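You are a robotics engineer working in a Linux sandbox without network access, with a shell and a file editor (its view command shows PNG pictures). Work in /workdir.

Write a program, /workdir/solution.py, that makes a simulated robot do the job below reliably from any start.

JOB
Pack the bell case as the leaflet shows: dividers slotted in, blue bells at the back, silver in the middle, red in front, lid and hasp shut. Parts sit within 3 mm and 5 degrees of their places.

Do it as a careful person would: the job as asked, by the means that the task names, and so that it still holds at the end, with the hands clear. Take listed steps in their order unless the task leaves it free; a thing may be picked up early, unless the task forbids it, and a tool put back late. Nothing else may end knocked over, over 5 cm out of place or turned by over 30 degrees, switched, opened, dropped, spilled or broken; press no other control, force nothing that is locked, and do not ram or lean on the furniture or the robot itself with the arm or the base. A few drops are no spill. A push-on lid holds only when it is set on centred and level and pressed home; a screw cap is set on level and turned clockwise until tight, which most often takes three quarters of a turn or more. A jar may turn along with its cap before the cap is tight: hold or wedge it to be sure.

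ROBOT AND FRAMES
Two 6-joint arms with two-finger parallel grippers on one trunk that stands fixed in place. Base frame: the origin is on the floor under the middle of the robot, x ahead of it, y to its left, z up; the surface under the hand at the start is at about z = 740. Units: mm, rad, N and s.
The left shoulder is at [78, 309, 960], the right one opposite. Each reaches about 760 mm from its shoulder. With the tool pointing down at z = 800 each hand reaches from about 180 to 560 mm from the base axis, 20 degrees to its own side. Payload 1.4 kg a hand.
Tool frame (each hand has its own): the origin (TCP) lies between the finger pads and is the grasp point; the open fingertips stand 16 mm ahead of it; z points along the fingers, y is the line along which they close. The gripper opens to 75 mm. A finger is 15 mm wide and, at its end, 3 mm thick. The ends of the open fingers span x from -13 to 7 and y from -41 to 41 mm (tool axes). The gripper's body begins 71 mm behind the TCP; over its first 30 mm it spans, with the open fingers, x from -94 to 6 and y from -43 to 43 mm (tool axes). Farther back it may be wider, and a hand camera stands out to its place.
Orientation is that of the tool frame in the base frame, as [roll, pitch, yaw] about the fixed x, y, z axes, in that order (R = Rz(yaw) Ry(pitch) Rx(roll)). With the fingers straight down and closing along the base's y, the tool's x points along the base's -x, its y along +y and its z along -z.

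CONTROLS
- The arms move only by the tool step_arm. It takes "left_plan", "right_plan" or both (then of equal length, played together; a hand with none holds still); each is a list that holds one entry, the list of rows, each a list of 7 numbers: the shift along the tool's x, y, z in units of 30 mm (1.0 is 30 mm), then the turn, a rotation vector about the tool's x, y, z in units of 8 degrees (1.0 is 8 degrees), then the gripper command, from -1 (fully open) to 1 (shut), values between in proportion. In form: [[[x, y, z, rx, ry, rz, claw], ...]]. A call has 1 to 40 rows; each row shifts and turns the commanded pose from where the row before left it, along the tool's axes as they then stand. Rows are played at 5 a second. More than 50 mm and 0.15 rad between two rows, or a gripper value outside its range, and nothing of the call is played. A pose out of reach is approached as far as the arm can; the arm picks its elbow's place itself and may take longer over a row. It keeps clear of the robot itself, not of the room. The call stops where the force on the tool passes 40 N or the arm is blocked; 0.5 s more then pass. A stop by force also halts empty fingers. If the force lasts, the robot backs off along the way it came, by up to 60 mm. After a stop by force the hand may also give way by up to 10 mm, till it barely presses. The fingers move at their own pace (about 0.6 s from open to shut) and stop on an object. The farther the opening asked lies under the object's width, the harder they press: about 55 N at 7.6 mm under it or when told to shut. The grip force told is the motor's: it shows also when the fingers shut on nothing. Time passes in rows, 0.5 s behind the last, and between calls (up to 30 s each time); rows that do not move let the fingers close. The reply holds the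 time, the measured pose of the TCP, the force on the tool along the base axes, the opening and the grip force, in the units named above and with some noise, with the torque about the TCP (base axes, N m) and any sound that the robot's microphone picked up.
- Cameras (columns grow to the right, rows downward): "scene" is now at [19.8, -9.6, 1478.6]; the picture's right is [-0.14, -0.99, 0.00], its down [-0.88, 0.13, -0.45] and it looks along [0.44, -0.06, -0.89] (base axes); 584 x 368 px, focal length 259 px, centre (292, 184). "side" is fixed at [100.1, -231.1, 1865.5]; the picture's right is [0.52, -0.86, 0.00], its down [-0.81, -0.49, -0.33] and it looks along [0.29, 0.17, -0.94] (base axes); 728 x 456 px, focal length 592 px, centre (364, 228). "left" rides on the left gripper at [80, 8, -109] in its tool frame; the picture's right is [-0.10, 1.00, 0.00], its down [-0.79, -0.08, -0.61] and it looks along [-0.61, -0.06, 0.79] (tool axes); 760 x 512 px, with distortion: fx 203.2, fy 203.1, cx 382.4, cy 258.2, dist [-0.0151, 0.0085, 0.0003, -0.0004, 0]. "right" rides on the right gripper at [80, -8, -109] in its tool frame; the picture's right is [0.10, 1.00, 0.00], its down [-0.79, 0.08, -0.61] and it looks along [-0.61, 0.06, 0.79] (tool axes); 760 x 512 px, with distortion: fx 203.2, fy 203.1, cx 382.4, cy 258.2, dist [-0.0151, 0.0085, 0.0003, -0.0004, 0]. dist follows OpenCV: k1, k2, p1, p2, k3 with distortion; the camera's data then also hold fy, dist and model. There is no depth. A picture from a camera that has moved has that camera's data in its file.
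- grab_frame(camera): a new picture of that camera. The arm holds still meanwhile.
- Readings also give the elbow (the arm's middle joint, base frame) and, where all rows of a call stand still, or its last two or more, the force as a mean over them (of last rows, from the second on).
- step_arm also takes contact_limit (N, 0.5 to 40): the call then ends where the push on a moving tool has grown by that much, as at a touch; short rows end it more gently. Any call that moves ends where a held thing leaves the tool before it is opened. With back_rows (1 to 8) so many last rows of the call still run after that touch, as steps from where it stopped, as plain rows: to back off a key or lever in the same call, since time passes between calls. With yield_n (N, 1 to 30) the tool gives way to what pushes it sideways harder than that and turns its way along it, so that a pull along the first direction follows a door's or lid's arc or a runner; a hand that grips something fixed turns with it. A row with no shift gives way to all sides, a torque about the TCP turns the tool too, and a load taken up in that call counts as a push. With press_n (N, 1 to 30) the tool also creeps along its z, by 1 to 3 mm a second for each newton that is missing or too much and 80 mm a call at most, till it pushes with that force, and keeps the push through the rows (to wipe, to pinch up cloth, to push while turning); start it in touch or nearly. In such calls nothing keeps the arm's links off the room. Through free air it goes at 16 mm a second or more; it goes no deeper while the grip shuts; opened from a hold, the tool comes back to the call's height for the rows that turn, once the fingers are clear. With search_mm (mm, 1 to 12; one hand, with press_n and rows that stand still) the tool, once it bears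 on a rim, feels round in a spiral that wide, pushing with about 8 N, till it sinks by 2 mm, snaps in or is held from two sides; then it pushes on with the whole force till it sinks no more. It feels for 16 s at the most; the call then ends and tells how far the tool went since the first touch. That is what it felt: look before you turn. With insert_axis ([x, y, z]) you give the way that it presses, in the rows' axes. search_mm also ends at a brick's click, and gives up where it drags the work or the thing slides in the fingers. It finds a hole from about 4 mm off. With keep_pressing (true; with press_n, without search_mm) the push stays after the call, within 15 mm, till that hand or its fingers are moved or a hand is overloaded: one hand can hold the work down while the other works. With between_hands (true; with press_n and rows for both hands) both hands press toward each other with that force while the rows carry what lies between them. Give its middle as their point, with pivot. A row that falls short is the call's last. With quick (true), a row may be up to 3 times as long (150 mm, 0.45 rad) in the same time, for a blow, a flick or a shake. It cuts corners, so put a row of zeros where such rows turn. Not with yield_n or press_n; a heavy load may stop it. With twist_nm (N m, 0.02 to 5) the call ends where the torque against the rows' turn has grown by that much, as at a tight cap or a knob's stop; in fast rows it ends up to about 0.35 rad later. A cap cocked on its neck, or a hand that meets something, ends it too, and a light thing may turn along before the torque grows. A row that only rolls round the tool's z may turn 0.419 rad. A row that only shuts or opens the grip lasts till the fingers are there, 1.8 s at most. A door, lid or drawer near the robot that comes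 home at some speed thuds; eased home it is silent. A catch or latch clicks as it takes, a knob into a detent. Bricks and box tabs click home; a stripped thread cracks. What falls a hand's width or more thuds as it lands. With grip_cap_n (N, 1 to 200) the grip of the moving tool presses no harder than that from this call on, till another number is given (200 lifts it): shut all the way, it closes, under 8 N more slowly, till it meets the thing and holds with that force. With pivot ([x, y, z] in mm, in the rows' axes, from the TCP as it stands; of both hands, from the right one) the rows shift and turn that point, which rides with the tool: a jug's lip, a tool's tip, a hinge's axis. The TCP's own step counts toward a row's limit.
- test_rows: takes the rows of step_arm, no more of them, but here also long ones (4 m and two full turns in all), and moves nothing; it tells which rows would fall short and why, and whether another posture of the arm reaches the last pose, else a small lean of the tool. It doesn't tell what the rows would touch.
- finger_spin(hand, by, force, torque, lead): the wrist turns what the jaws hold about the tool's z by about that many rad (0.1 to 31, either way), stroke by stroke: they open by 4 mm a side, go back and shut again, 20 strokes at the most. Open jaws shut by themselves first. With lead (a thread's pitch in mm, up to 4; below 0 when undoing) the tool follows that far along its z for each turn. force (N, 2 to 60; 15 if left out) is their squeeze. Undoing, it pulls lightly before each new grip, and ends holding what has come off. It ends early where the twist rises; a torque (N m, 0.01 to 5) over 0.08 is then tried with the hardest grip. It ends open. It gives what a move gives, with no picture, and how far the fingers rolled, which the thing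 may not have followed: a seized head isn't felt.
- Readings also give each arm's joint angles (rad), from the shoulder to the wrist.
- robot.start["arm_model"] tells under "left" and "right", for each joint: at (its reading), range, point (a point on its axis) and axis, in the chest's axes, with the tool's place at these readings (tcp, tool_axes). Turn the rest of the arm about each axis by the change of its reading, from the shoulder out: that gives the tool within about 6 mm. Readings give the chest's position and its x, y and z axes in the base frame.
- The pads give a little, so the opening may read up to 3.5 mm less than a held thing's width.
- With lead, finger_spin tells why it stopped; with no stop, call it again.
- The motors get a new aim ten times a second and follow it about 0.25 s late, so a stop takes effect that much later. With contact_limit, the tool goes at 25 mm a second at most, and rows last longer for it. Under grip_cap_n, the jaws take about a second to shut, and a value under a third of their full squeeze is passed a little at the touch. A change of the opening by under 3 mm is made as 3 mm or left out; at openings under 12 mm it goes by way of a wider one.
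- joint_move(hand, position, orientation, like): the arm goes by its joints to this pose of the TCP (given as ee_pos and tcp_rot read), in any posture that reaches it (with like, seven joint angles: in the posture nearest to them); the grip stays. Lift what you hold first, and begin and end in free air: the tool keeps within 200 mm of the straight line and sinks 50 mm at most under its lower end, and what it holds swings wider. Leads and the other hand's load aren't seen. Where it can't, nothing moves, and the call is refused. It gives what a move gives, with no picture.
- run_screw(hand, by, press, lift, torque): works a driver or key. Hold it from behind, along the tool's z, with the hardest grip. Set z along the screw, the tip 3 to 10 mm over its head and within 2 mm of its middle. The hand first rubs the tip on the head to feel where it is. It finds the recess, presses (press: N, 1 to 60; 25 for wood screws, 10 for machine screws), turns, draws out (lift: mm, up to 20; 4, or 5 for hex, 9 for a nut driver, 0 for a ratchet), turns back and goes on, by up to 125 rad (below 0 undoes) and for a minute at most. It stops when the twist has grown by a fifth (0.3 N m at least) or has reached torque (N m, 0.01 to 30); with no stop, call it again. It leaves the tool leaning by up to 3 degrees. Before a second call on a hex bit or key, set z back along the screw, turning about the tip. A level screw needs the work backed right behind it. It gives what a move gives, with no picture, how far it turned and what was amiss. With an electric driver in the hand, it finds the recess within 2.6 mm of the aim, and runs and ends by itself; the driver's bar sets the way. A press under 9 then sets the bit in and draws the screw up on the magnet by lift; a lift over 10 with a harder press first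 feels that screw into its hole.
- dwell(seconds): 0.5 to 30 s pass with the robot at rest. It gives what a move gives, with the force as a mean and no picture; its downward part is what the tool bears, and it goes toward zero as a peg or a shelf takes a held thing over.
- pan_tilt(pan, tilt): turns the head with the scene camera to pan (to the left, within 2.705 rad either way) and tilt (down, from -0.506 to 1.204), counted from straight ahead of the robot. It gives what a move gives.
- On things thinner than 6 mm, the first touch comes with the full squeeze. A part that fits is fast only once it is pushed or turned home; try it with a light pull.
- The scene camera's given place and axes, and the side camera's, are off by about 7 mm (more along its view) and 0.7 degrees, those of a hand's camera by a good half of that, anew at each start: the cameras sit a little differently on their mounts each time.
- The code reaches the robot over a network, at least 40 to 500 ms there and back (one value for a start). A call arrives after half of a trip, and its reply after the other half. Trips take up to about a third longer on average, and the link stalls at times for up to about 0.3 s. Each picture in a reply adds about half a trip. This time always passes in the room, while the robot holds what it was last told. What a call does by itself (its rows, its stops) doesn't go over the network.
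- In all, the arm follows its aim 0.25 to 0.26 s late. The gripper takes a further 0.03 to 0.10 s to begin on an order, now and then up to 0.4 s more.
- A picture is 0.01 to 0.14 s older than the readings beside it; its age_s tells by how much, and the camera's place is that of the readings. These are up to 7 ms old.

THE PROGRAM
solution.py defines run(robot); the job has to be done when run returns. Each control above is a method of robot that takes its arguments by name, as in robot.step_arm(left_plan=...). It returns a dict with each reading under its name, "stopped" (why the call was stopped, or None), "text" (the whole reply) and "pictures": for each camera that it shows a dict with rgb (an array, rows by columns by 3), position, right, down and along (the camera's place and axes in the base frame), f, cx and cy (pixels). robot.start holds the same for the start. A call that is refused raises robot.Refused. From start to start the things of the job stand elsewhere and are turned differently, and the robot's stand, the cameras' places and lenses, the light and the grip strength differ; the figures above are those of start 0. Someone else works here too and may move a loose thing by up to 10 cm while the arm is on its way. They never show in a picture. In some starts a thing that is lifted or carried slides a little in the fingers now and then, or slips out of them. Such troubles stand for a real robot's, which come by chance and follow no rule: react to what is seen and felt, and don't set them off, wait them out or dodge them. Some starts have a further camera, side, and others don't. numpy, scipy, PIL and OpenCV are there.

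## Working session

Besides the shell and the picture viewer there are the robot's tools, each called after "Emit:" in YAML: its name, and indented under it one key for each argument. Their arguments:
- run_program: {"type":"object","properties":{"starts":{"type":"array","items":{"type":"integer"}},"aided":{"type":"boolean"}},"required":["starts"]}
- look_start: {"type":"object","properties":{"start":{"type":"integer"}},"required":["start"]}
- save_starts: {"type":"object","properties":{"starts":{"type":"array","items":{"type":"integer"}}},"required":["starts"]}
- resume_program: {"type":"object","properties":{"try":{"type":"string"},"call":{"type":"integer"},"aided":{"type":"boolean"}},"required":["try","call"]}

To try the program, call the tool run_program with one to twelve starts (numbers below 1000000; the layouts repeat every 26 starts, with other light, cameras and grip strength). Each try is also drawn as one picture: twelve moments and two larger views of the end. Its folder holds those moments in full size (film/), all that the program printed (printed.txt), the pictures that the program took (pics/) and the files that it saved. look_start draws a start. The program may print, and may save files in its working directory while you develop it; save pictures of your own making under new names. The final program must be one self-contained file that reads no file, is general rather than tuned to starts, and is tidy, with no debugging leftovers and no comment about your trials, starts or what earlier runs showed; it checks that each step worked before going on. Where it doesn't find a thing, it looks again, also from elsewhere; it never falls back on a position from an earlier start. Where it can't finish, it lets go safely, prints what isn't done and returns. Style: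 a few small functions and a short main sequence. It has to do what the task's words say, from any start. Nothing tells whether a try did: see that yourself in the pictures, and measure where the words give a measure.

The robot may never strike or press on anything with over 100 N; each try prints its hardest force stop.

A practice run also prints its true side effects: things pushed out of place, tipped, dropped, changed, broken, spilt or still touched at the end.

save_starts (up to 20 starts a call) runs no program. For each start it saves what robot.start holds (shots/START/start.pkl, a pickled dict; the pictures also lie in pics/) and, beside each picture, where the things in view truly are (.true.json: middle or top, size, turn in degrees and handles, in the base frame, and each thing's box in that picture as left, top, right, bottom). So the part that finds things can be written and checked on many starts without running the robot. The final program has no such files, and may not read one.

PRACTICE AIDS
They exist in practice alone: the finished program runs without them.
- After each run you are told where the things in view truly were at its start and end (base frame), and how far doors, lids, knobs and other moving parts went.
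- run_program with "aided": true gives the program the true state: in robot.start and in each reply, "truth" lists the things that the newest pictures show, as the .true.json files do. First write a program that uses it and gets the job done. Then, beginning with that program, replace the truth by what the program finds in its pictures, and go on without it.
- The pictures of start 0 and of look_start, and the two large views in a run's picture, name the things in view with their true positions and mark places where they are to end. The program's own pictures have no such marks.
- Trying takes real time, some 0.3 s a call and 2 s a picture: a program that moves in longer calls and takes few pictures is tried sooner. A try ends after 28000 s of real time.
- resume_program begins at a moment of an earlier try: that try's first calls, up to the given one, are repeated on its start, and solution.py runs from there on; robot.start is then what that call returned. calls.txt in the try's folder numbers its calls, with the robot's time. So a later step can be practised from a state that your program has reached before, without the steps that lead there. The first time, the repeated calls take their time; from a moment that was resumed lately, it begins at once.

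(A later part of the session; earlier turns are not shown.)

View /workdir/v/a.png

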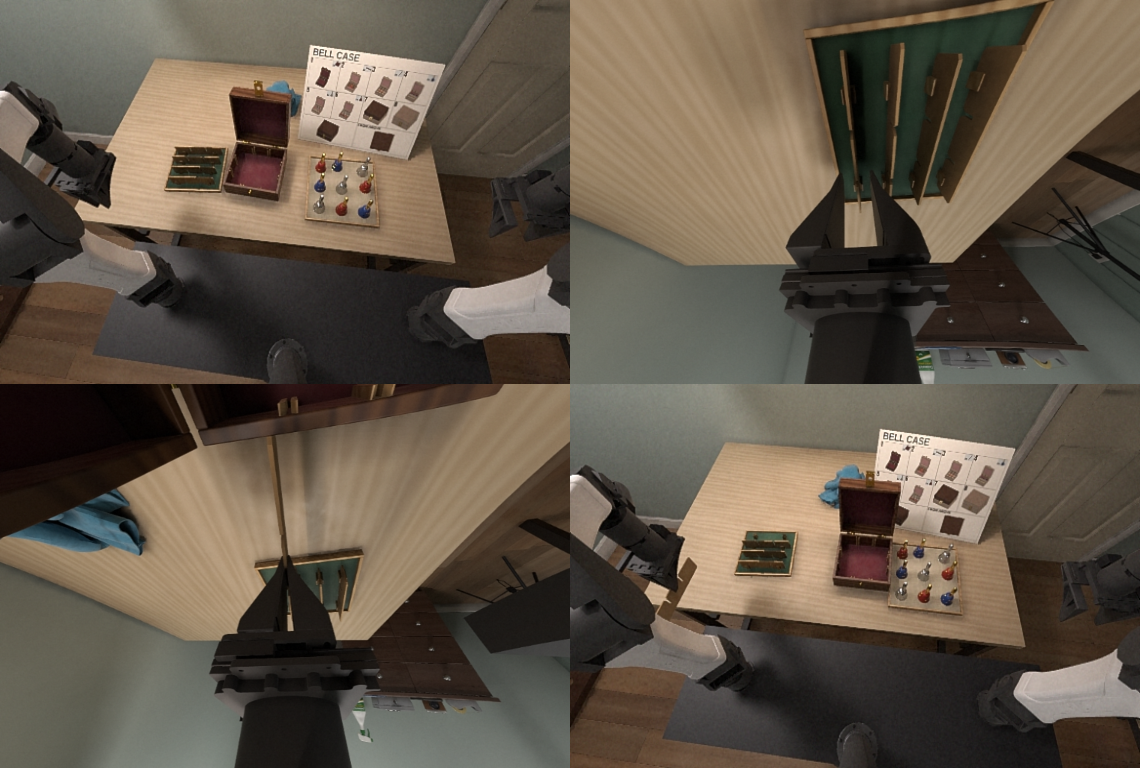

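```bash
cd /workdir && ls && cat src/60_job.py
```

```text
__pycache__
at.py
ba.py
bell.pkl
build.py
c1.py
cap.py
colour.pkl
conf_035_start17.pkl
conf_036_start17.pkl
conf_037_start25.pkl
conf_037_start28.pkl
conf_037_start29.pkl
core.py
dev.py
dr.py
e1.py
e2.py
e3.py
e4.py
e5.py
e6.py
e7.py
e8.py
ev.py
ev2.py
ev3.py
ev3_020_start21.pkl
ev3_020_start7.pkl
final_A.py
fric.pkl
g_bell.py
g_bell2.py
g_bell3.py
g_case.py
g_case2.py
g_case3.py
g_fric.py
g_fric2.py
g_hand.py
g_hasp.py
g_hasp2.py
g_kin.py
g_rack.py
g_servo.py
g_stray.py
g_stray2.py
h1.py
h2.py
hasp.pkl
jumps.py
kin0.py
kin1.py
lay.py
mont.py
nt.sh
ov.py
pics
pv.py
pv2.py
runs
rv.py
rv2.py
shots
slips.py
solution.py
src
src_ctx5
src_ctx6
src_ctx7
src_ctx8
st1.py
st2.py
st3.py
start0
sub.py
sv.py
t.py
t1.py
t10.py
t11.py
t12.py
t13.py
t14.py
t15.py
t16.py
t17.py
t18.py
t19.py
t2.py
t20.py
t21.py
t3.py
t4.py
t5.py
t6.py
t7.py
t8.py
t9.py
tr.py
v
v1.py
why.py
x_drop.py
x_hasp.py
x_lid.py
x_lid2.py
x_lid3.py
x_peek.py
x_pivot.py
x_reach.py
x_res.py
x_rev.py
x_servo.py
x_servo2.py
x_short.py
x_slip.py
x_slip2.py
x_wrist.py
x_wrong.py
# ---------------------------------------------------------------- looking

ANY_POSE = np.array([4, 4, 4, 7, 7, 0])
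FAINT = 0.17  # a part that matches less is not there


def note(*words):
    pass


def park(table, arm):
    goal = tool((240, 480 * arm.side, 960), 0, 0)
    if norm(arm.pose[:3, 3] - goal[:3, 3]) > 40:
        table.travel(arm, goal)


def survey(table):
    """Finds the three things with the head camera, from other directions if need be."""
    missing = [table.case, table.rack, table.tray]
    for pan, tilt in ((0.1, 1.08), (0.45, 1.0), (-0.35, 1.0), (0.1, 0.85)):
        table.robot.pan_tilt(pan=pan, tilt=tilt)
        view = View(table.robot.grab_frame(camera='scene')['pictures']['scene'])
        missing = [thing for thing in missing if not table.spot(view, thing)]
        if not missing:
            return
    raise Trouble(f'the {missing[0].name} was not found')


def calibrate(table, arm):
    """Finds where the hand's camera truly sits, from the open fingers in its picture, and its tint."""
    spread, found = np.array([3, 3, 5, 0.5, 0.5, 0.5]), []
    for heading in (20, 50, -10):
        table.travel(arm, tool((340, 400 * arm.side, 910), heading * arm.side, 5))
        view, edges = arm.view(), finger_edges(arm.gap, arm.side)
        view.pose = np.eye(4)
        x, match = fit(view, lambda _: (edges, []), lambda x: twist(x * spread) @ inv(arm.told_mount), 6, [])
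        found.append((match, *x))
        note('calibrate', match, x * spread)
        if match > 0.78:
            break
    arm.mount = arm.told_mount @ inv(twist(max(found)[1:] * spread))
    arm.tint = np.median(blueness(view.image[:200, 200:560]))


def rise_over(table, arm, place, heading, height, tilts):
    """Takes a hand to about a height over a place, in the first way that has room."""
    poses = [place @ tool((x, y, height), heading + turn, tilt) for y, turn, x, tilt in
             product((0, 40 * arm.side), (0, -25 * arm.side), (-60, -30, -90, 0, -140, -200), tilts)]
    points = hand_points(arm.gap)
    poses.sort(key=lambda pose: norm((pose - place)[:2, 3]) > 120)
    table.travel(arm, max(poses, key=lambda pose: min(table.room(arm, [pose], points), 12)))


def overlook(table, arm, thing, heading=0):
    """Looks at a thing from well above its front."""
    rise_over(table, arm, thing.pose, heading, 220 if thing is table.tray else 170, (25, 10, 40))
    return table.look(arm, thing)


def peer(table, arm, point, heading=0):
    """Looks steeply down on a point."""
    rise_over(table, arm, flat(point[0] + 50, point[1], 0, TABLE), heading, 150, (0, 15, 30))
    return arm.view()


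def find_bells(table, expected=None):
    """Finds the bells that stand on or by the tray; if some are expected there, only those count."""
    arm, tray = table.right, table.tray
    table.parts = [part for part in table.parts if part.holder is not tray]
    for heading in (0, 35, -30):
        view = overlook(table, arm, tray, heading)
        blocks = placed(arm.pose, hand_boxes(arm.gap)) + placed(table.case.pose, [box((-90, -99, 0), (90, 99, 99))])
        stands = [table.ground(x, y) for x, y, _ in apply(tray.pose, grid(0, 0, 200, 200, 20))]
        for score, pose in search_bells(view, stands, 20, blocks):
            bell = Part(bell_colour(skirt_blueness(view, pose, blocks) - arm.tint), tray, inv(tray.pose) @ pose)
            note('bell', bell.kind, score, bell.local[:2, 3])
            if (score > 0.38 and bell.kind in table.missing() and nearest(bell, tray.parts()) > 36
                    and (expected is None or nearest(bell, [old for old in expected if old.kind == bell.kind]) < 5)):
                table.parts.append(bell)
        if len(tray.parts()) == (9 if expected is None else len(expected)):
            return


def nearest(bell, others):
    """The distance between a bell's middle and that of the nearest of the other bells."""
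    return min([norm(apply(bell.pose - other.pose, BELL_MIDDLE)) for other in others if other.is_bell], default=np.inf)


def find_stray(table):
    """Looks closely, from where it was lost on, for a missing bell in any pose."""
    start = table.tray.pose[:3, 3] if table.lost_at is None else table.lost_at
    points = sorted(apply(table.tray.pose, grid(0, 150, 75, 450, 150)), key=lambda point: norm(point - start))
    best_score, best = 0.48, None
    for count, point in enumerate([start] + points):
        arm = table.left if point[1] > 130 else table.right
        park(table, table.other(arm))
        for bell in suspects(table, arm, point):
            score = confirm(table, arm, bell) if best_score < 0.72 else 0
            if score > best_score:
                best_score, best = score, bell
        if best_score > 0.72 - 0.015 * count:
            break
    if best is None:
        raise Trouble(f'a {table.missing()[0]} bell was not found')
    table.strays.append(best.pose)
    return best


def suspects(table, arm, point):
    """The likeliest missing bells around a point: upright, leaning in the case, or lying."""
    view, blocks, bells, found = peer(table, arm, point), table.blocks(arm), [], []
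    for tilt, turn, step in ((0, 360, 20), (12, 45, 20), (36, 20, 20), (54, 12, 20), (100, 10, 40)):
        grounds = [table.ground(x, y, tilt > 70) for x, y, _ in grid(*point[:2], 120, 120, step)]
        stands = [ground @ tipped(heading, tilt) for ground in grounds for heading in range(0, 360, turn)
                  if not 25 < tilt < 70 or ground[2, 3] == TABLE + CASE_FLOOR]
        for score, pose in search_bells(view, stands, step, blocks):
            bell = Part(bell_colour(skirt_blueness(view, pose, blocks) - arm.tint), table.top, up(-TABLE) @ pose)
            if score > 0.25 and table.admits(bell, -2):
                merit = table.measure(view, arm, bell, ANY_POSE) + likeness(view, bell.pose, blocks)[0]
                found.append((merit * table.admits(bell), *apply(bell.pose, BELL_MIDDLE)[:2], len(bells)))
                bells.append(bell)
                note('stray', score, merit - score, apply(bell.pose, BELL_MIDDLE), bell.lean)
    return [bells[int(index)] for merit, _, _, index in peaks(found, 6, 3) if merit > 0.55]


def confirm(table, arm, bell):
    """Measures what may be a missing bell from more sides, and scores it; less so if it was tried before."""
    scores, samples = [], []
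    for heading, doubt in ((50, 1), (-50, 0.7), (0, 0.4)):
        view, blocks = peer(table, arm, apply(bell.pose, BELL_MIDDLE), heading), table.blocks(arm)
        scores.append(table.measure(view, arm, bell, doubt * ANY_POSE) + likeness(view, bell.pose, blocks)[0])
        samples.extend(skirt_blueness(view, bell.pose, blocks) - arm.tint)
        if np.mean(scores) < 0.38:
            break
    bell.kind = bell_colour(samples)
    note('confirm', bell.kind, np.array(scores) * 100, apply(bell.pose, BELL_MIDDLE), bell.lean, table.admits(bell))
    if bell.lean < 6:
        bell.local = up(-TABLE) @ table.ground(*apply(bell.pose, BELL_MIDDLE)[:2])
    tried = sum(norm(apply(bell.pose - pose, [(0, 0, 0), (0, 0, 84)])) < 20 for pose in table.strays)
    return (np.mean(scores) - 0.1 * tried) * table.admits(bell)


# ---------------------------------------------------------------- packing

PLACES = ([('long', flat(x, 0, 90, CASE_FLOOR)) for x in (26.25, -26.25)]
          + [('short', flat(0, y, 0, CASE_FLOOR)) for y in (-29.25, 29.25)]
          + [(colour, flat(x, y, 0, CASE_FLOOR))
             for colour, x in zip(COLOURS, (52.5, 0, -52.5)) for y in (58.5, 0, -58.5)])


def grasp_pose(part, heading, tilt):
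    """The hand in the frame of a part that it holds; from the side, it takes a bell with the fingertips."""
    return tool((0, 0, part.grip_height), heading, tilt) @ up(-11 if abs(tilt) > 45 else 0)


def best_heading(table, arm, part, place, tilt, *without):
    """How well, and with which heading, a hand can hold a part at a place and above it."""
    def merit(heading):
        low = place @ grasp_pose(part, heading, tilt)
        poses = [low, up(part.lift / 2) @ low, up(part.lift) @ low]
        novelty = [norm(apply(pose, points) - apply(barred, points), axis=1).max() - 30
                   for pose in poses for barred in arm.barred]
        return (min(table.room(arm, poses, points, part, *without), 14, *novelty)
                - 0.02 * abs(arm.solve(low)[5]) - 30 * abs(low[2, 1]))

    points = np.minimum(hand_points(part.opening), (np.inf, np.inf, 2 if abs(tilt) > 45 else 16))
    return max((merit(heading), heading) for heading in (range(-180, 180, 12) if part.is_bell else (0, 180)))


def plan(table, arm, part, start, goal):
    """The merit, heading and tilt of the best grasp that suits a part both at the start and at the goal."""
    options = []
    for tilt in (24, 32, 40) if part.is_bell else (5, 15, 25, 35, 42):
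        (here, heading), (there, _) = (best_heading(table, arm, part, place, tilt) for place in (start, goal))
        options.append((min(here, there) - (0.15 if part.is_bell else 0.03) * (tilt - 22), heading, tilt))
    return max(options)


def choose(table, kind, place):
    """Plans the next move toward a place: arm, part, heading and tilt. The part learns where it is bound."""
    goal, loose = table.case.pose @ place, [part for part in table.parts if part.kind == kind and not part.packed]
    loose = ([part for part in loose if norm((part.pose - goal)[:2, 3]) < 20]
             or [part for part in loose if part.holder is not table.tray] or loose)
    moves = []
    for arm in [table.right, table.left] if loose[0].is_bell else [table.left]:
        moves += [(*plan(table, arm, part, part.pose, goal), arm, part, (table.case, place)) for part in loose]
        merit, heading, tilt, arm, part, bound = max(moves, key=lambda move: move[0])
        note('plan', arm.name, merit, heading, tilt)
        if merit > 6:
            break
    if merit < 4 and part.is_bell:
        spot = free_spot(table, part, [(table.left, 40), (table.right, 24)])[1]
        first = plan(table, table.right, part, part.pose, spot)
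        if min(first[0], plan(table, table.left, part, spot, goal)[0]) > merit + 2:
            (merit, heading, tilt), arm, bound = first, table.right, (table.tray, inv(table.tray.pose) @ spot)
    if merit < -15:
        raise Trouble(f'no hand can take a {kind} part to its place')
    part.bound = bound
    return arm, part, heading, tilt


def free_spot(table, bell, holds, lying=False):
    """The merit and pose of the best free place on the tray or out beside the things, for holds (arm, tilt)."""
    def distance(spot, parts):
        return min([norm((part.pose - spot)[:2] @ (*BELL_MIDDLE, 1)) for part in parts], default=np.inf)

    def merit(spot):
        return (min(best_heading(table, arm, bell, spot, tilt)[0] for arm, tilt in holds)
                - max(0, 170 - distance(spot, [part for part in others if part.lean > 25])) / 15)

    others, radius = [part for part in table.parts if part is not bell], 55 if lying else 27
    points = [point for point in grid(0, -90, 90, 180, 30, 0) if abs(np.abs(point).max() - 118) > radius]
    points = np.r_[apply(table.tray.pose, points), apply(table.rack.pose, grid(0, 165, 60, 0, 30, 0))]
    stances = [tipped(heading, 100) for heading in (-110, -90, 90, 110)] if lying else [np.eye(4)]
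    spots = [table.ground(x, y) @ stance for x, y, _ in points for stance in stances]
    free = [(merit(spot), spot) for spot in spots if distance(spot, others) > radius + 27]
    return max(free, key=lambda pair: pair[0])


def gauge(table, arm, view):
    """Measures how the held part sits in the fingers; a bell may have slid a long way down in them."""
    part, held, fits = arm.load, arm.load.local, []
    spread = (2, 0.3, 2, 0.3, 2, 0) if part.is_bell else (1, 0.3, 1.5, 0.2, 1.5, 0.2)
    for slid in (0, 7, 14, 21) if part.is_bell else (0,):
        part.local = held @ up(-slid)
        fits.append((table.measure(view, arm, part, spread) - slid / 300, part.local))
    part.local = max(fits, key=lambda found: found[0])[1]
    note('gauge', part.kind, max(found[0] for found in fits), untwist(inv(held @ up(70)) @ part.local @ up(70)))


def pick(table, arm, part, heading, tilt):
    holder, grasp, askew = part.holder, grasp_pose(part, heading, tilt), part.lean > 1
    park(table, table.other(arm))
    arm.opening = part.opening
    table.travel(arm, up(part.lift) @ part.pose @ grasp)
    spread = (3, 3, 3, 3, 3, 0) if askew else (3, 3, 0, 0, 0, 0) if part.is_bell else (3, 0.5, 0, 0, 0, 0.3)
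    if table.measure(table.look(arm, holder), arm, part, spread) < FAINT:
        table.lose(part)
        raise Trouble(f'a {part.kind} part is not where it was')
    arm.go(up(34) @ part.pose @ grasp, 12)
    if part.is_bell:
        table.measure(arm.view(), arm, part, (1.5, 1.5, 1.5, 2 * askew, 2 * askew, 0))
    else:
        table.measure(table.look(arm, holder), arm, part, (1, 0.5, 0, 0, 0, 0.3))
    if abs(tilt) > 45:
        arm.settle(up(5) @ part.pose @ grasp)
        arm.move(up(-1) @ part.pose @ grasp, 3, touching=True)
    else:
        arm.settle(part.pose @ grasp)
    arm.grip(0)
    note('grip', arm.gap, untwist(inv(grasp) @ inv(part.pose) @ arm.pose))
    shift = untwist(inv(arm.pose) @ part.pose @ grasp)
    part.origin, arm.took_at = (holder, part.local), arm.pose
    part.local = twist(shift * (1, 0, 1, 0, 1, 0)) @ inv(grasp_pose(part, 0, tilt))
    part.holder, part.tilt, arm.load = arm, tilt, part
    if not arm.holds():
        raise Trouble(f'the fingers missed a {part.kind} part')
    arm.go(up(part.lift) @ arm.pose, 10)
    if part.is_bell and not askew:
        gauge(table, arm, arm.view())


def set_aside(table, arm):
    """Sets the held bell on a free spot.

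    Held from the side, it is left on its rim to rock upright, or else laid down so that it is easier to take.
    """
    bell, sideways = arm.load, abs(arm.load.tilt) > 45
    tilt = bell.tilt - 15 * np.sign(bell.tilt) * sideways
    merit, spot = free_spot(table, bell, [(arm, tilt)])
    if sideways and (merit < 4 or abs(tilt) > 70):
        tilt = bell.tilt
        merit, spot = free_spot(table, bell, [(arm, tilt), (arm, -75)], lying=True)
    hand = spot @ grasp_pose(bell, best_heading(table, arm, bell, spot, tilt)[1], tilt)
    note('aside', merit, tilt, apply(inv(table.tray.pose), spot[:3, 3]))
    table.travel(arm, up(bell.lift) @ hand)
    arm.go(up(12) @ hand, 10)
    arm.move(up(-2) @ hand, 3, touching=True)
    arm.load = None
    table.lose(bell)
    arm.grip(bell.opening + 8)
    arm.go(up(10) @ hand @ up(-30), 8)
    arm.go(up(bell.lift) @ arm.pose, 12)


def stand_up(table, bell):
    """Takes a toppled bell, by its skirt if the handle is out of reach, or first a bell that is in the way."""
    others = [part for part in table.parts if part.is_bell and not part.packed and part.lean < 25]
    options = []
    for bell.grip_height, without in product((HANDLE, SKIRT), ([], others)):
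        grasps = [(*best_heading(table, arm, bell, bell.pose, tilt, *without), tilt, arm, bell.grip_height, without)
                  for arm in table.arms for tilt in (*range(-42, 43, 14), *range(55, 136, 10), *range(-105, -54, 10))]
        options.append(max(grasps, key=lambda g: min(g[0], 6) - 0.05 * abs(g[2]) - 2.5 * g[3].side))
        note('stand', options[-1][3].name, *options[-1][:3], bell.grip_height, len(without))
        if options[-1][0] > -2:
            break
    merit, heading, tilt, arm, bell.grip_height, without = max(options, key=lambda option: option[0])
    if merit < -10:
        table.lose(bell)
        raise Trouble(f'a {bell.kind} bell lies where no hand can take it')
    if without:
        points = apply(bell.pose @ grasp_pose(bell, heading, tilt), hand_points(bell.opening))
        bell, arm = min(others, key=lambda part: clearance(points, [part.hull()])), table.right
        _, heading, tilt = plan(table, arm, bell, bell.pose, bell.pose)
    bell.bound = None
    pick(table, arm, bell, heading, tilt)
    set_aside(table, arm)


def gather(table):
    """Finds the bells that are missing, and stands up those that have toppled."""
    for _ in range(16):
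        toppled = [part for part in table.parts if part.lean > 25]
        if table.missing():
            table.parts.append(find_stray(table))
        elif toppled:
            stand_up(table, toppled[0])
        else:
            return
    raise Trouble('a bell does not stand up')


def hover(table, arm, goal):
    """Takes the hand to the goal, and corrects it until the picture has the held part where it should be."""
    part = arm.load
    for _ in range(5):
        arm.settle(goal(), part.local[:3, 3], 0.6)
        table.look(arm, part.bound[0])
        error = (goal() @ part.local - part.pose)[:3, 3]
        note('hover', error)
        if norm(error[:2]) < 0.75:
            return


def slot_in(table, arm, hand):
    """Lowers a divider between its ribs, shifted along its length if it lands on top, and presses it home."""
    def press(stages, enough):
        for height, sway in stages:
            arm.move(hand(height, along), 4, touching=True)
            if sway:
                arm.follow([hand(height, along + sway * np.cos(angle), sway * np.sin(angle))
                            for angle in np.arange(0, 7, 0.7)] + [hand(height, along)], touching=True)
            left = (arm.pose - hand(0))[2, 3]
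            note('down', height, untwist(inv(hand(0) @ arm.load.local) @ arm.load.pose))
            if left < enough or left - height > 27:
                break
        return left

    for along in (-1, 2, -4, 5, -7, 8):
        hover(table, arm, lambda: hand(55, along))
        if press([(32, 0), (39, 4), (28, 4)], 37) < 37:
            break
        arm.move(hand(57), 6, touching=True)
    else:
        raise Trouble('a divider does not find its slots')
    left = press([(15, 0), (-3, 0), (-10, 3), (-18, 6)], 1.2)
    arm.move(arm.pose, touching=True)
    if left > 12:
        raise Trouble('a divider sticks in its slots')


def put(table, arm):
    """Sets the held part down where it is bound, and measures whether it sits there.

    A long divider leans toward the robot as far as its slots allow, so that the wrist clears the lid.
    """
    def hand(height, along=0, across=0):
        above = frame((0, 0, height), (-np.clip(height / 11, 1, 3.5) * (part.kind == 'long'), 0, 0))
        return holder.pose @ place @ above @ flat(0, 0, heading) @ flat(along, across) @ inv(part.local)

    part, (holder, place) = arm.load, arm.load.bound
    heading = best_heading(table, arm, part, holder.pose @ place, part.tilt)[1]
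    table.travel(arm, hand(part.lift))
    gauge(table, arm, table.look(arm, holder))
    arm.go(hand(55), 10)
    if part.is_bell:
        gauge(table, arm, table.look(arm, holder))
        arm.settle(hand(46), part.local[:3, 3], 2)
        ahead = 0.07 * (part.tilt - 13)  # a bell comes to rest nearer to a leaning hand
        arm.go(hand(9, ahead), 10)
        hover(table, arm, lambda: hand(3.5, ahead))
    else:
        slot_in(table, arm, hand)
    part.local, part.holder, arm.load = place, holder, None
    arm.grip(24)
    arm.go(up(part.lift) @ arm.pose, 12)
    if not part.is_bell:
        table.travel(arm, part.pose @ flat(0, 70) @ inv(part.pose) @ arm.pose)
    spread = (1.5, 1.5, 0, 0, 0, 0) if part.is_bell else (0, 0, 2, 0, 0, 0)
    if table.measure(table.look(arm, holder), arm, part, spread) < FAINT:
        table.lose(part)
        raise Trouble(f'a {part.kind} part is not where it was put')
    error = untwist(inv(place) @ part.local)
    note('put', part.kind, error, 0.07 * (part.tilt - 13))
    part.packed = holder is table.case and norm(error[:3]) < (min(2.1 + 0.2 * part.tries, 2.7) if part.is_bell else 3)
    part.tries += holder is table.case
    if part.packed and not part.is_bell:
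        part.local = place


def review(table):
    """Measures the packed bells from three sides; those that have shifted count as loose again."""
    arm, finds = table.left, {part: [] for part in table.parts if part.is_bell and part.packed}
    park(table, table.right)
    for y, heading in ((58, 45), (0, 0), (-58, -45)):
        rise_over(table, arm, table.case.pose @ flat(90, y), heading, 130, (0, 12, 25, 40))
        view = table.look(arm, table.case)
        for bell, found in finds.items():
            bell.local = bell.bound[1]
            found.append((max(table.measure(view, arm, bell, (2.5, 2.5, 0, 0, 0, 0)) - 0.2, 0.01), bell.local))
    for bell, found in finds.items():
        weights, poses = zip(*found)
        bell.local = np.average(poses, 0, weights)
        bell.packed = norm((bell.local - bell.bound[1])[:3, 3]) < 2.6
        note('review', bell.kind, np.array(weights) * 100, bell.bound[1][:2, 3], (bell.local - bell.bound[1])[:2, 3])
    table.shaken = False


def pack(table, count):
    """Fills that many of the places, in the leaflet's order."""
    for _ in range(9):
        gaps = [(kind, place) for kind, place in PLACES[:count]
                if not any(part.packed and part.bound[1] is place for part in table.parts)]
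        if gaps:
            if not any(arm.load for arm in table.arms):
                gather(table)
                pick(table, *choose(table, *gaps[0]))
            arm = table.left if table.left.load else table.right
            (put if arm.load.bound else set_aside)(table, arm)
        elif table.shaken:
            review(table)
        else:
            return
    raise Trouble('a part does not sit in its place')


# ---------------------------------------------------------------- closing

def close_lid(table):
    """Pinches the hasp and eases the lid down along its arc."""
    def hand(angle):
        pinch = apply(hasp_pose(angle, 80), (0, 0, -36))
        return table.case.pose @ tool(pinch, 0, tilt + (60 - tilt) * angle / 100) @ up(-4)

    arm = table.left
    park(table, table.right)
    overlook(table, arm, table.case)
    for tilt in (28, 24, 20, 16):
        if arm.reaches([frame((-8, 0, 0)) @ hand(angle) for angle in (30, -2)]):
            break
    arm.opening = 50
    table.travel(arm, hand(table.lid) @ up(-70))
    arm.go(hand(table.lid), 10)
    arm.grip(0, 10)
    if 22 < arm.gap < 29:
        arc = np.r_[np.arange(table.lid - 1, 10, -3), 10:-1.9:-0.6]
        arm.follow([hand(angle) for angle in arc], touching=True)
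        table.lid = min(arc, key=lambda angle: norm(hand(angle)[:3, 3] - arm.pose[:3, 3]))
    note('lid', tilt, table.lid, arm.gap, str('thud' in table.robot._last['text']), table.robot._last['left_force'])
    shut = table.lid < 3 and 22 < arm.gap < 29
    arm.grip(50)
    arm.go(arm.pose @ up(-50))
    if not shut:
        raise Trouble('the lid did not shut')
    table.lid, table.case.bare, table.case.usual_match = 0.0, shut_case_shape(), 0


def measure_hasp(table, arm):
    def pose_at(x, start):
        return table.case.pose @ frame(x[1:]) @ hasp_pose(0, start + 7 * x[0])

    view, blocks = table.look(arm, table.case), placed(arm.pose, hand_boxes(arm.gap))
    fits = [(*fit(view, hasp_shape, lambda x: pose_at(x * (1, 0.4, 0.7, 0.7), start), 4, blocks, 30), start)
            for start in range(0, 101, 14)]
    x, match, start = max(fits, key=lambda found: found[1])
    table.hasp = start + 7 * x[0]
    note('hasp', table.hasp, match, x[1:], np.array([f[1] * 100 for f in fits]))
    if match < 0.3:
        raise Trouble('the hasp was not seen')


def close_hasp(table):
    """Folds the hasp down with a fingertip, which passes beside its stud, until it is seen to be shut."""
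    def hand(angle, deeper=0):
        tip = frame(apply(hasp_pose(0, angle), (deeper - 4, -9 * arm.side, -41)), (0, -lean, 0))
        return table.case.pose @ tip @ tool((0, 0, 0), -90 * arm.side, 10) @ up(-16)

    points = hand_points(0)
    for lean, arm in product((42, 36, 30, 24), table.arms):
        poses = [hand(115), hand(60, -15), hand(0, -10)]
        if (table.room(arm, poses, points[points[:, 2] < -30]) > 5
                and arm.reaches([frame((-8, 0, 0)) @ pose for pose in poses])):
            break
    note('push', lean, arm.name)
    park(table, table.other(arm))
    arm.opening = 0
    table.travel(arm, hand(115))
    measure_hasp(table, arm)
    for deeper in (8, 12, 20, 30, 40):
        before, arc = table.hasp, [hand(angle) for angle in np.arange(table.hasp + 20, 0, -7)]
        arm.follow(arc + [hand(0, depth) for depth in range(0, deeper + 1, 2)], touching=True)
        note('pushed', table.robot._last[arm.name + '_force'], apply(inv(table.case.pose) @ arm.pose, (0, 0, 16)))
        back = [hand(0, depth) for depth in range(deeper, -12, -8)]
        arm.follow(back + [hand(30, -15), hand(60, -15)], touching=True)
        measure_hasp(table, arm)
        if table.hasp < -0.5 or before - 1 < table.hasp < 3:
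            break
    arm.go(up(30) @ hand(100))
    if table.hasp >= 3:
        raise Trouble('the hasp did not shut')


# ---------------------------------------------------------------- the job

def prepare(table):
    for arm in table.arms:
        arm.go(tool((240, 480 * arm.side, 960), 0, 0))
    table.parts = [Part(kind, table.rack, flat(x, 0, 90, TRAY_FLOOR))
                   for kind, x in (('long', 60), ('long', 20), ('short', -20), ('short', -60))]
    survey(table)
    calibrate(table, table.right)
    find_bells(table)
    park(table, table.right)
    calibrate(table, table.left)
    overlook(table, table.left, table.rack)
    overlook(table, table.left, table.case)


def recover(table):
    """Takes the hands out of the way and finds everything anew."""
    for arm in table.arms:
        if arm.load and not arm.holds():
            table.lose(arm.load)
            arm.load = None
        if not arm.load:
            arm.grip(max(arm.opening, 26))
        if arm.pose[2, 3] < TABLE + 150:
            goals = [frame((-back, 0, TABLE + 160 - arm.pose[2, 3])) @ arm.pose for back in (0, 25, 50, 80)]
            arm.move(max(goals, key=lambda goal: min(arm.slack([goal]), 0)), 12)
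        park(table, arm)
    if table.lid > 90:
        survey(table)
    if table.missing() and table.tray.parts():
        find_bells(table, table.tray.parts())


def attempt(table, step, *details):
    """Does a step, again after each trouble; tells whether it worked."""
    for troubles in range(6):
        try:
            if troubles:
                recover(table)
            step(table, *details)
            return True
        except (Trouble, ValueError, table.robot.Refused) as trouble:
            note('TROUBLE', trouble)
            print('Trouble:', trouble)
    return False


def withdraw(table):
    """Puts back what a hand still holds, and takes both hands clear."""
    for arm in table.arms:
        if arm.holds():
            table.travel(arm, up(arm.load.lift) @ arm.took_at)
            arm.move(arm.took_at, 5, touching=True)
            arm.grip(arm.load.opening)
            arm.go(up(100) @ arm.pose, 12)
        park(table, arm)


def run(robot):
    table = Table(robot)
    steps = [('finding the things', prepare)]
    steps += [(f'{kind} {"bell" if kind in COLOURS else "divider"}', pack, index + 1)
              for index, (kind, _) in enumerate(PLACES)]
    steps += [('lid', close_lid), ('hasp', close_hasp)]
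    while steps and attempt(table, *steps[0][1:]):
        steps.pop(0)
    attempt(table, withdraw)
    if steps:
        print('Not done:', ', '.join(step[0] for step in steps))
```

```bash
cd /workdir && cat runs/047_start64/notes.txt | cut -c1-220 | tail -n 90
```

```text
474 hover [-0.3  1.1  1.0]
476 look left case 0.67 [-0.3  1.0  0.2 -0.1 -0.1 -0.1] 1.51
476 hover [-0.3  1.0  1.0]
478 look left case 0.67 [-0.4  1.0  0.1 -0.0 -0.1 -0.1] 1.65
478 hover [0.1 0.8 1.3]
480 look left case 0.66 [-0.4  0.8  0.2 -0.1 -0.0 -0.1] 1.23
480 hover [0.4 0.6 1.3]
481 down 32 [ 0.1 -0.6 31.6 -0.0 -0.0 -0.1]
482 down 15 [ 1.2 -1.6 27.5 -0.1 -0.4 -0.1]
483 down -3 [ 1.7 -1.6 25.9 -0.2 -0.6 -0.1]
484 TROUBLE a divider sticks in its slots
485 travel left 1 20.42 15
489 spot case [514.2 140.9  14.8] 0.71
489 spot case [613.7 166.4  14.1] 0.25
489 spot case [565.0 154.2  14.9] 0.36
489 spot case [624.6 234.2 -45.2] 0.12
489 spot rack [438.6 389.5   3.9] 0.73
489 spot rack [438.6 389.5   3.9] 0.73
489 spot rack [438.6 389.4   3.9] 0.73
489 spot rack [438.6 389.4   3.9] 0.73
489 spot tray [ 440.5 -139.7    0.1] 0.57
489 spot tray [ 515.6 -139.1    0.3] 0.35
489 spot tray [ 364.1 -140.1    0.4] 0.37
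489 spot tray [ 440.6 -215.0   -0.2] 0.34
489 travel left 1 13.84 11.84
491 look left case 0.68 [ 0.8 -1.4  0.1 -0.1  0.0  0.2] 0.30
491 measure short 0.32 [-0.0 -0.1  0.3  0.0  0.1 -0.1]
491 gauge short 0.32 [ 0.0 -0.1  0.3  0.0  0.1 -0.1]
495 look left case 0.65 [ 0.1 -0.0  0.0 -0.1 -0.0  0.0] 0.13
495 hover [-0.2  0.3  0.6]
496 down 32 [-1.4  0.4 32.2  0.1 -0.1  0.1]
497 down 15 [ 0.9 -0.3 27.9 -0.1 -0.5  0.1]
498 down -3 [ 0.9 -1.0 26.3 -0.1 -0.7  0.0]
499 TROUBLE a divider sticks in its slots
500 travel left 1 20.32 15
504 spot case [514.3 140.9  14.8] 0.72
504 spot case [613.7 166.4  14.0] 0.25
504 spot case [565.0 154.8  15.7] 0.35
504 spot case [624.7 234.5 -45.1] 0.12
504 spot rack [438.6 389.4   3.9] 0.73
504 spot rack [438.6 389.5   3.9] 0.73
504 spot rack [438.6 389.4   3.9] 0.73
504 spot rack [438.6 389.4   3.9] 0.73
504 spot tray [ 440.5 -139.7    0.1] 0.56
504 spot tray [ 515.6 -139.1    0.3] 0.35
504 spot tray [ 440.6 -215.0   -0.2] 0.34
504 spot tray [ 364.1 -140.1    0.4] 0.37
504 travel left 1 13.84 11.84
506 look left case 0.67 [-0.0 -0.1  0.2 -0.1  0.0  0.0] 0.22
506 measure short 0.32 [-0.0 -0.0  0.2  0.0  0.1 -0.1]
506 gauge short 0.32 [ 0.0 -0.1  0.2  0.0  0.1 -0.1]
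511 look left case 0.65 [-0.2  0.1  0.1 -0.1  0.0 -0.0] 0.17
511 hover [0.3 0.8 1.2]
521 look left case 0.66 [-0.2  0.5  0.2 -0.1 -0.0 -0.0] 0.48
521 hover [0.5 0.8 0.9]
526 look left case 0.66 [-0.4  0.9 -0.0 -0.1 -0.0 -0.1] 1.36
526 hover [0.3 0.9 0.6]
528 look left case 0.66 [-0.6  1.1  0.0 -0.1 -0.0 -0.1] 2.24
528 hover [0.2 0.8 0.6]
530 look left case 0.66 [-0.4  0.8  0.0 -0.1 -0.0 -0.1] 1.19
530 hover [0.2 0.8 0.6]
531 down 32 [-1.8 -0.1 31.3  0.2  0.2 -0.0]
532 down 15 [-0.1 -1.0 28.0 -0.1 -0.4 -0.1]
533 down -3 [-0.1 -1.3 26.7 -0.2 -0.6 -0.1]
534 TROUBLE a divider sticks in its slots
535 travel left 1 20.30 15
539 spot case [514.4 140.9  14.8] 0.72
539 spot case [579.0 158.3  15.5] 0.31
539 spot case [565.0 154.4  15.1] 0.35
539 spot case [639.2 227.2 -41.4] 0.13
539 spot rack [438.6 389.5   3.9] 0.73
539 spot rack [438.6 389.5   3.9] 0.73
539 spot rack [438.6 389.4   3.9] 0.73
539 spot rack [438.6 389.4   3.9] 0.73
539 spot tray [ 440.5 -139.7    0.1] 0.57
539 spot tray [ 515.6 -139.1    0.3] 0.35
539 spot tray [ 440.6 -215.0   -0.2] 0.34
539 spot tray [ 364.1 -140.1    0.4] 0.37
539 travel left 1 13.84 11.84
541 look left case 0.68 [ 0.3 -1.3 -0.1 -0.0 -0.0  0.2] 0.14
541 measure short 0.33 [-0.0 -0.1  0.2  0.0  0.1 -0.0]
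541 gauge short 0.33 [ 0.0 -0.1  0.2  0.0  0.1 -0.0]
546 look left case 0.65 [ 0.1  0.3 -0.1 -0.0  0.0  0.0] 0.10
546 hover [-0.5  0.5  0.5]
547 down 32 [-0.5  0.4 31.9  0.2 -0.0 -0.0]
548 down 15 [ 1.1  0.2 28.3 -0.0 -0.2  0.1]
549 down -3 [ 1.0 -0.9 27.0 -0.1 -0.8 -0.1]
550 TROUBLE a divider sticks in its slots
550 travel left 3 0.44 -1.56
556 travel left 1 20.29 15
```

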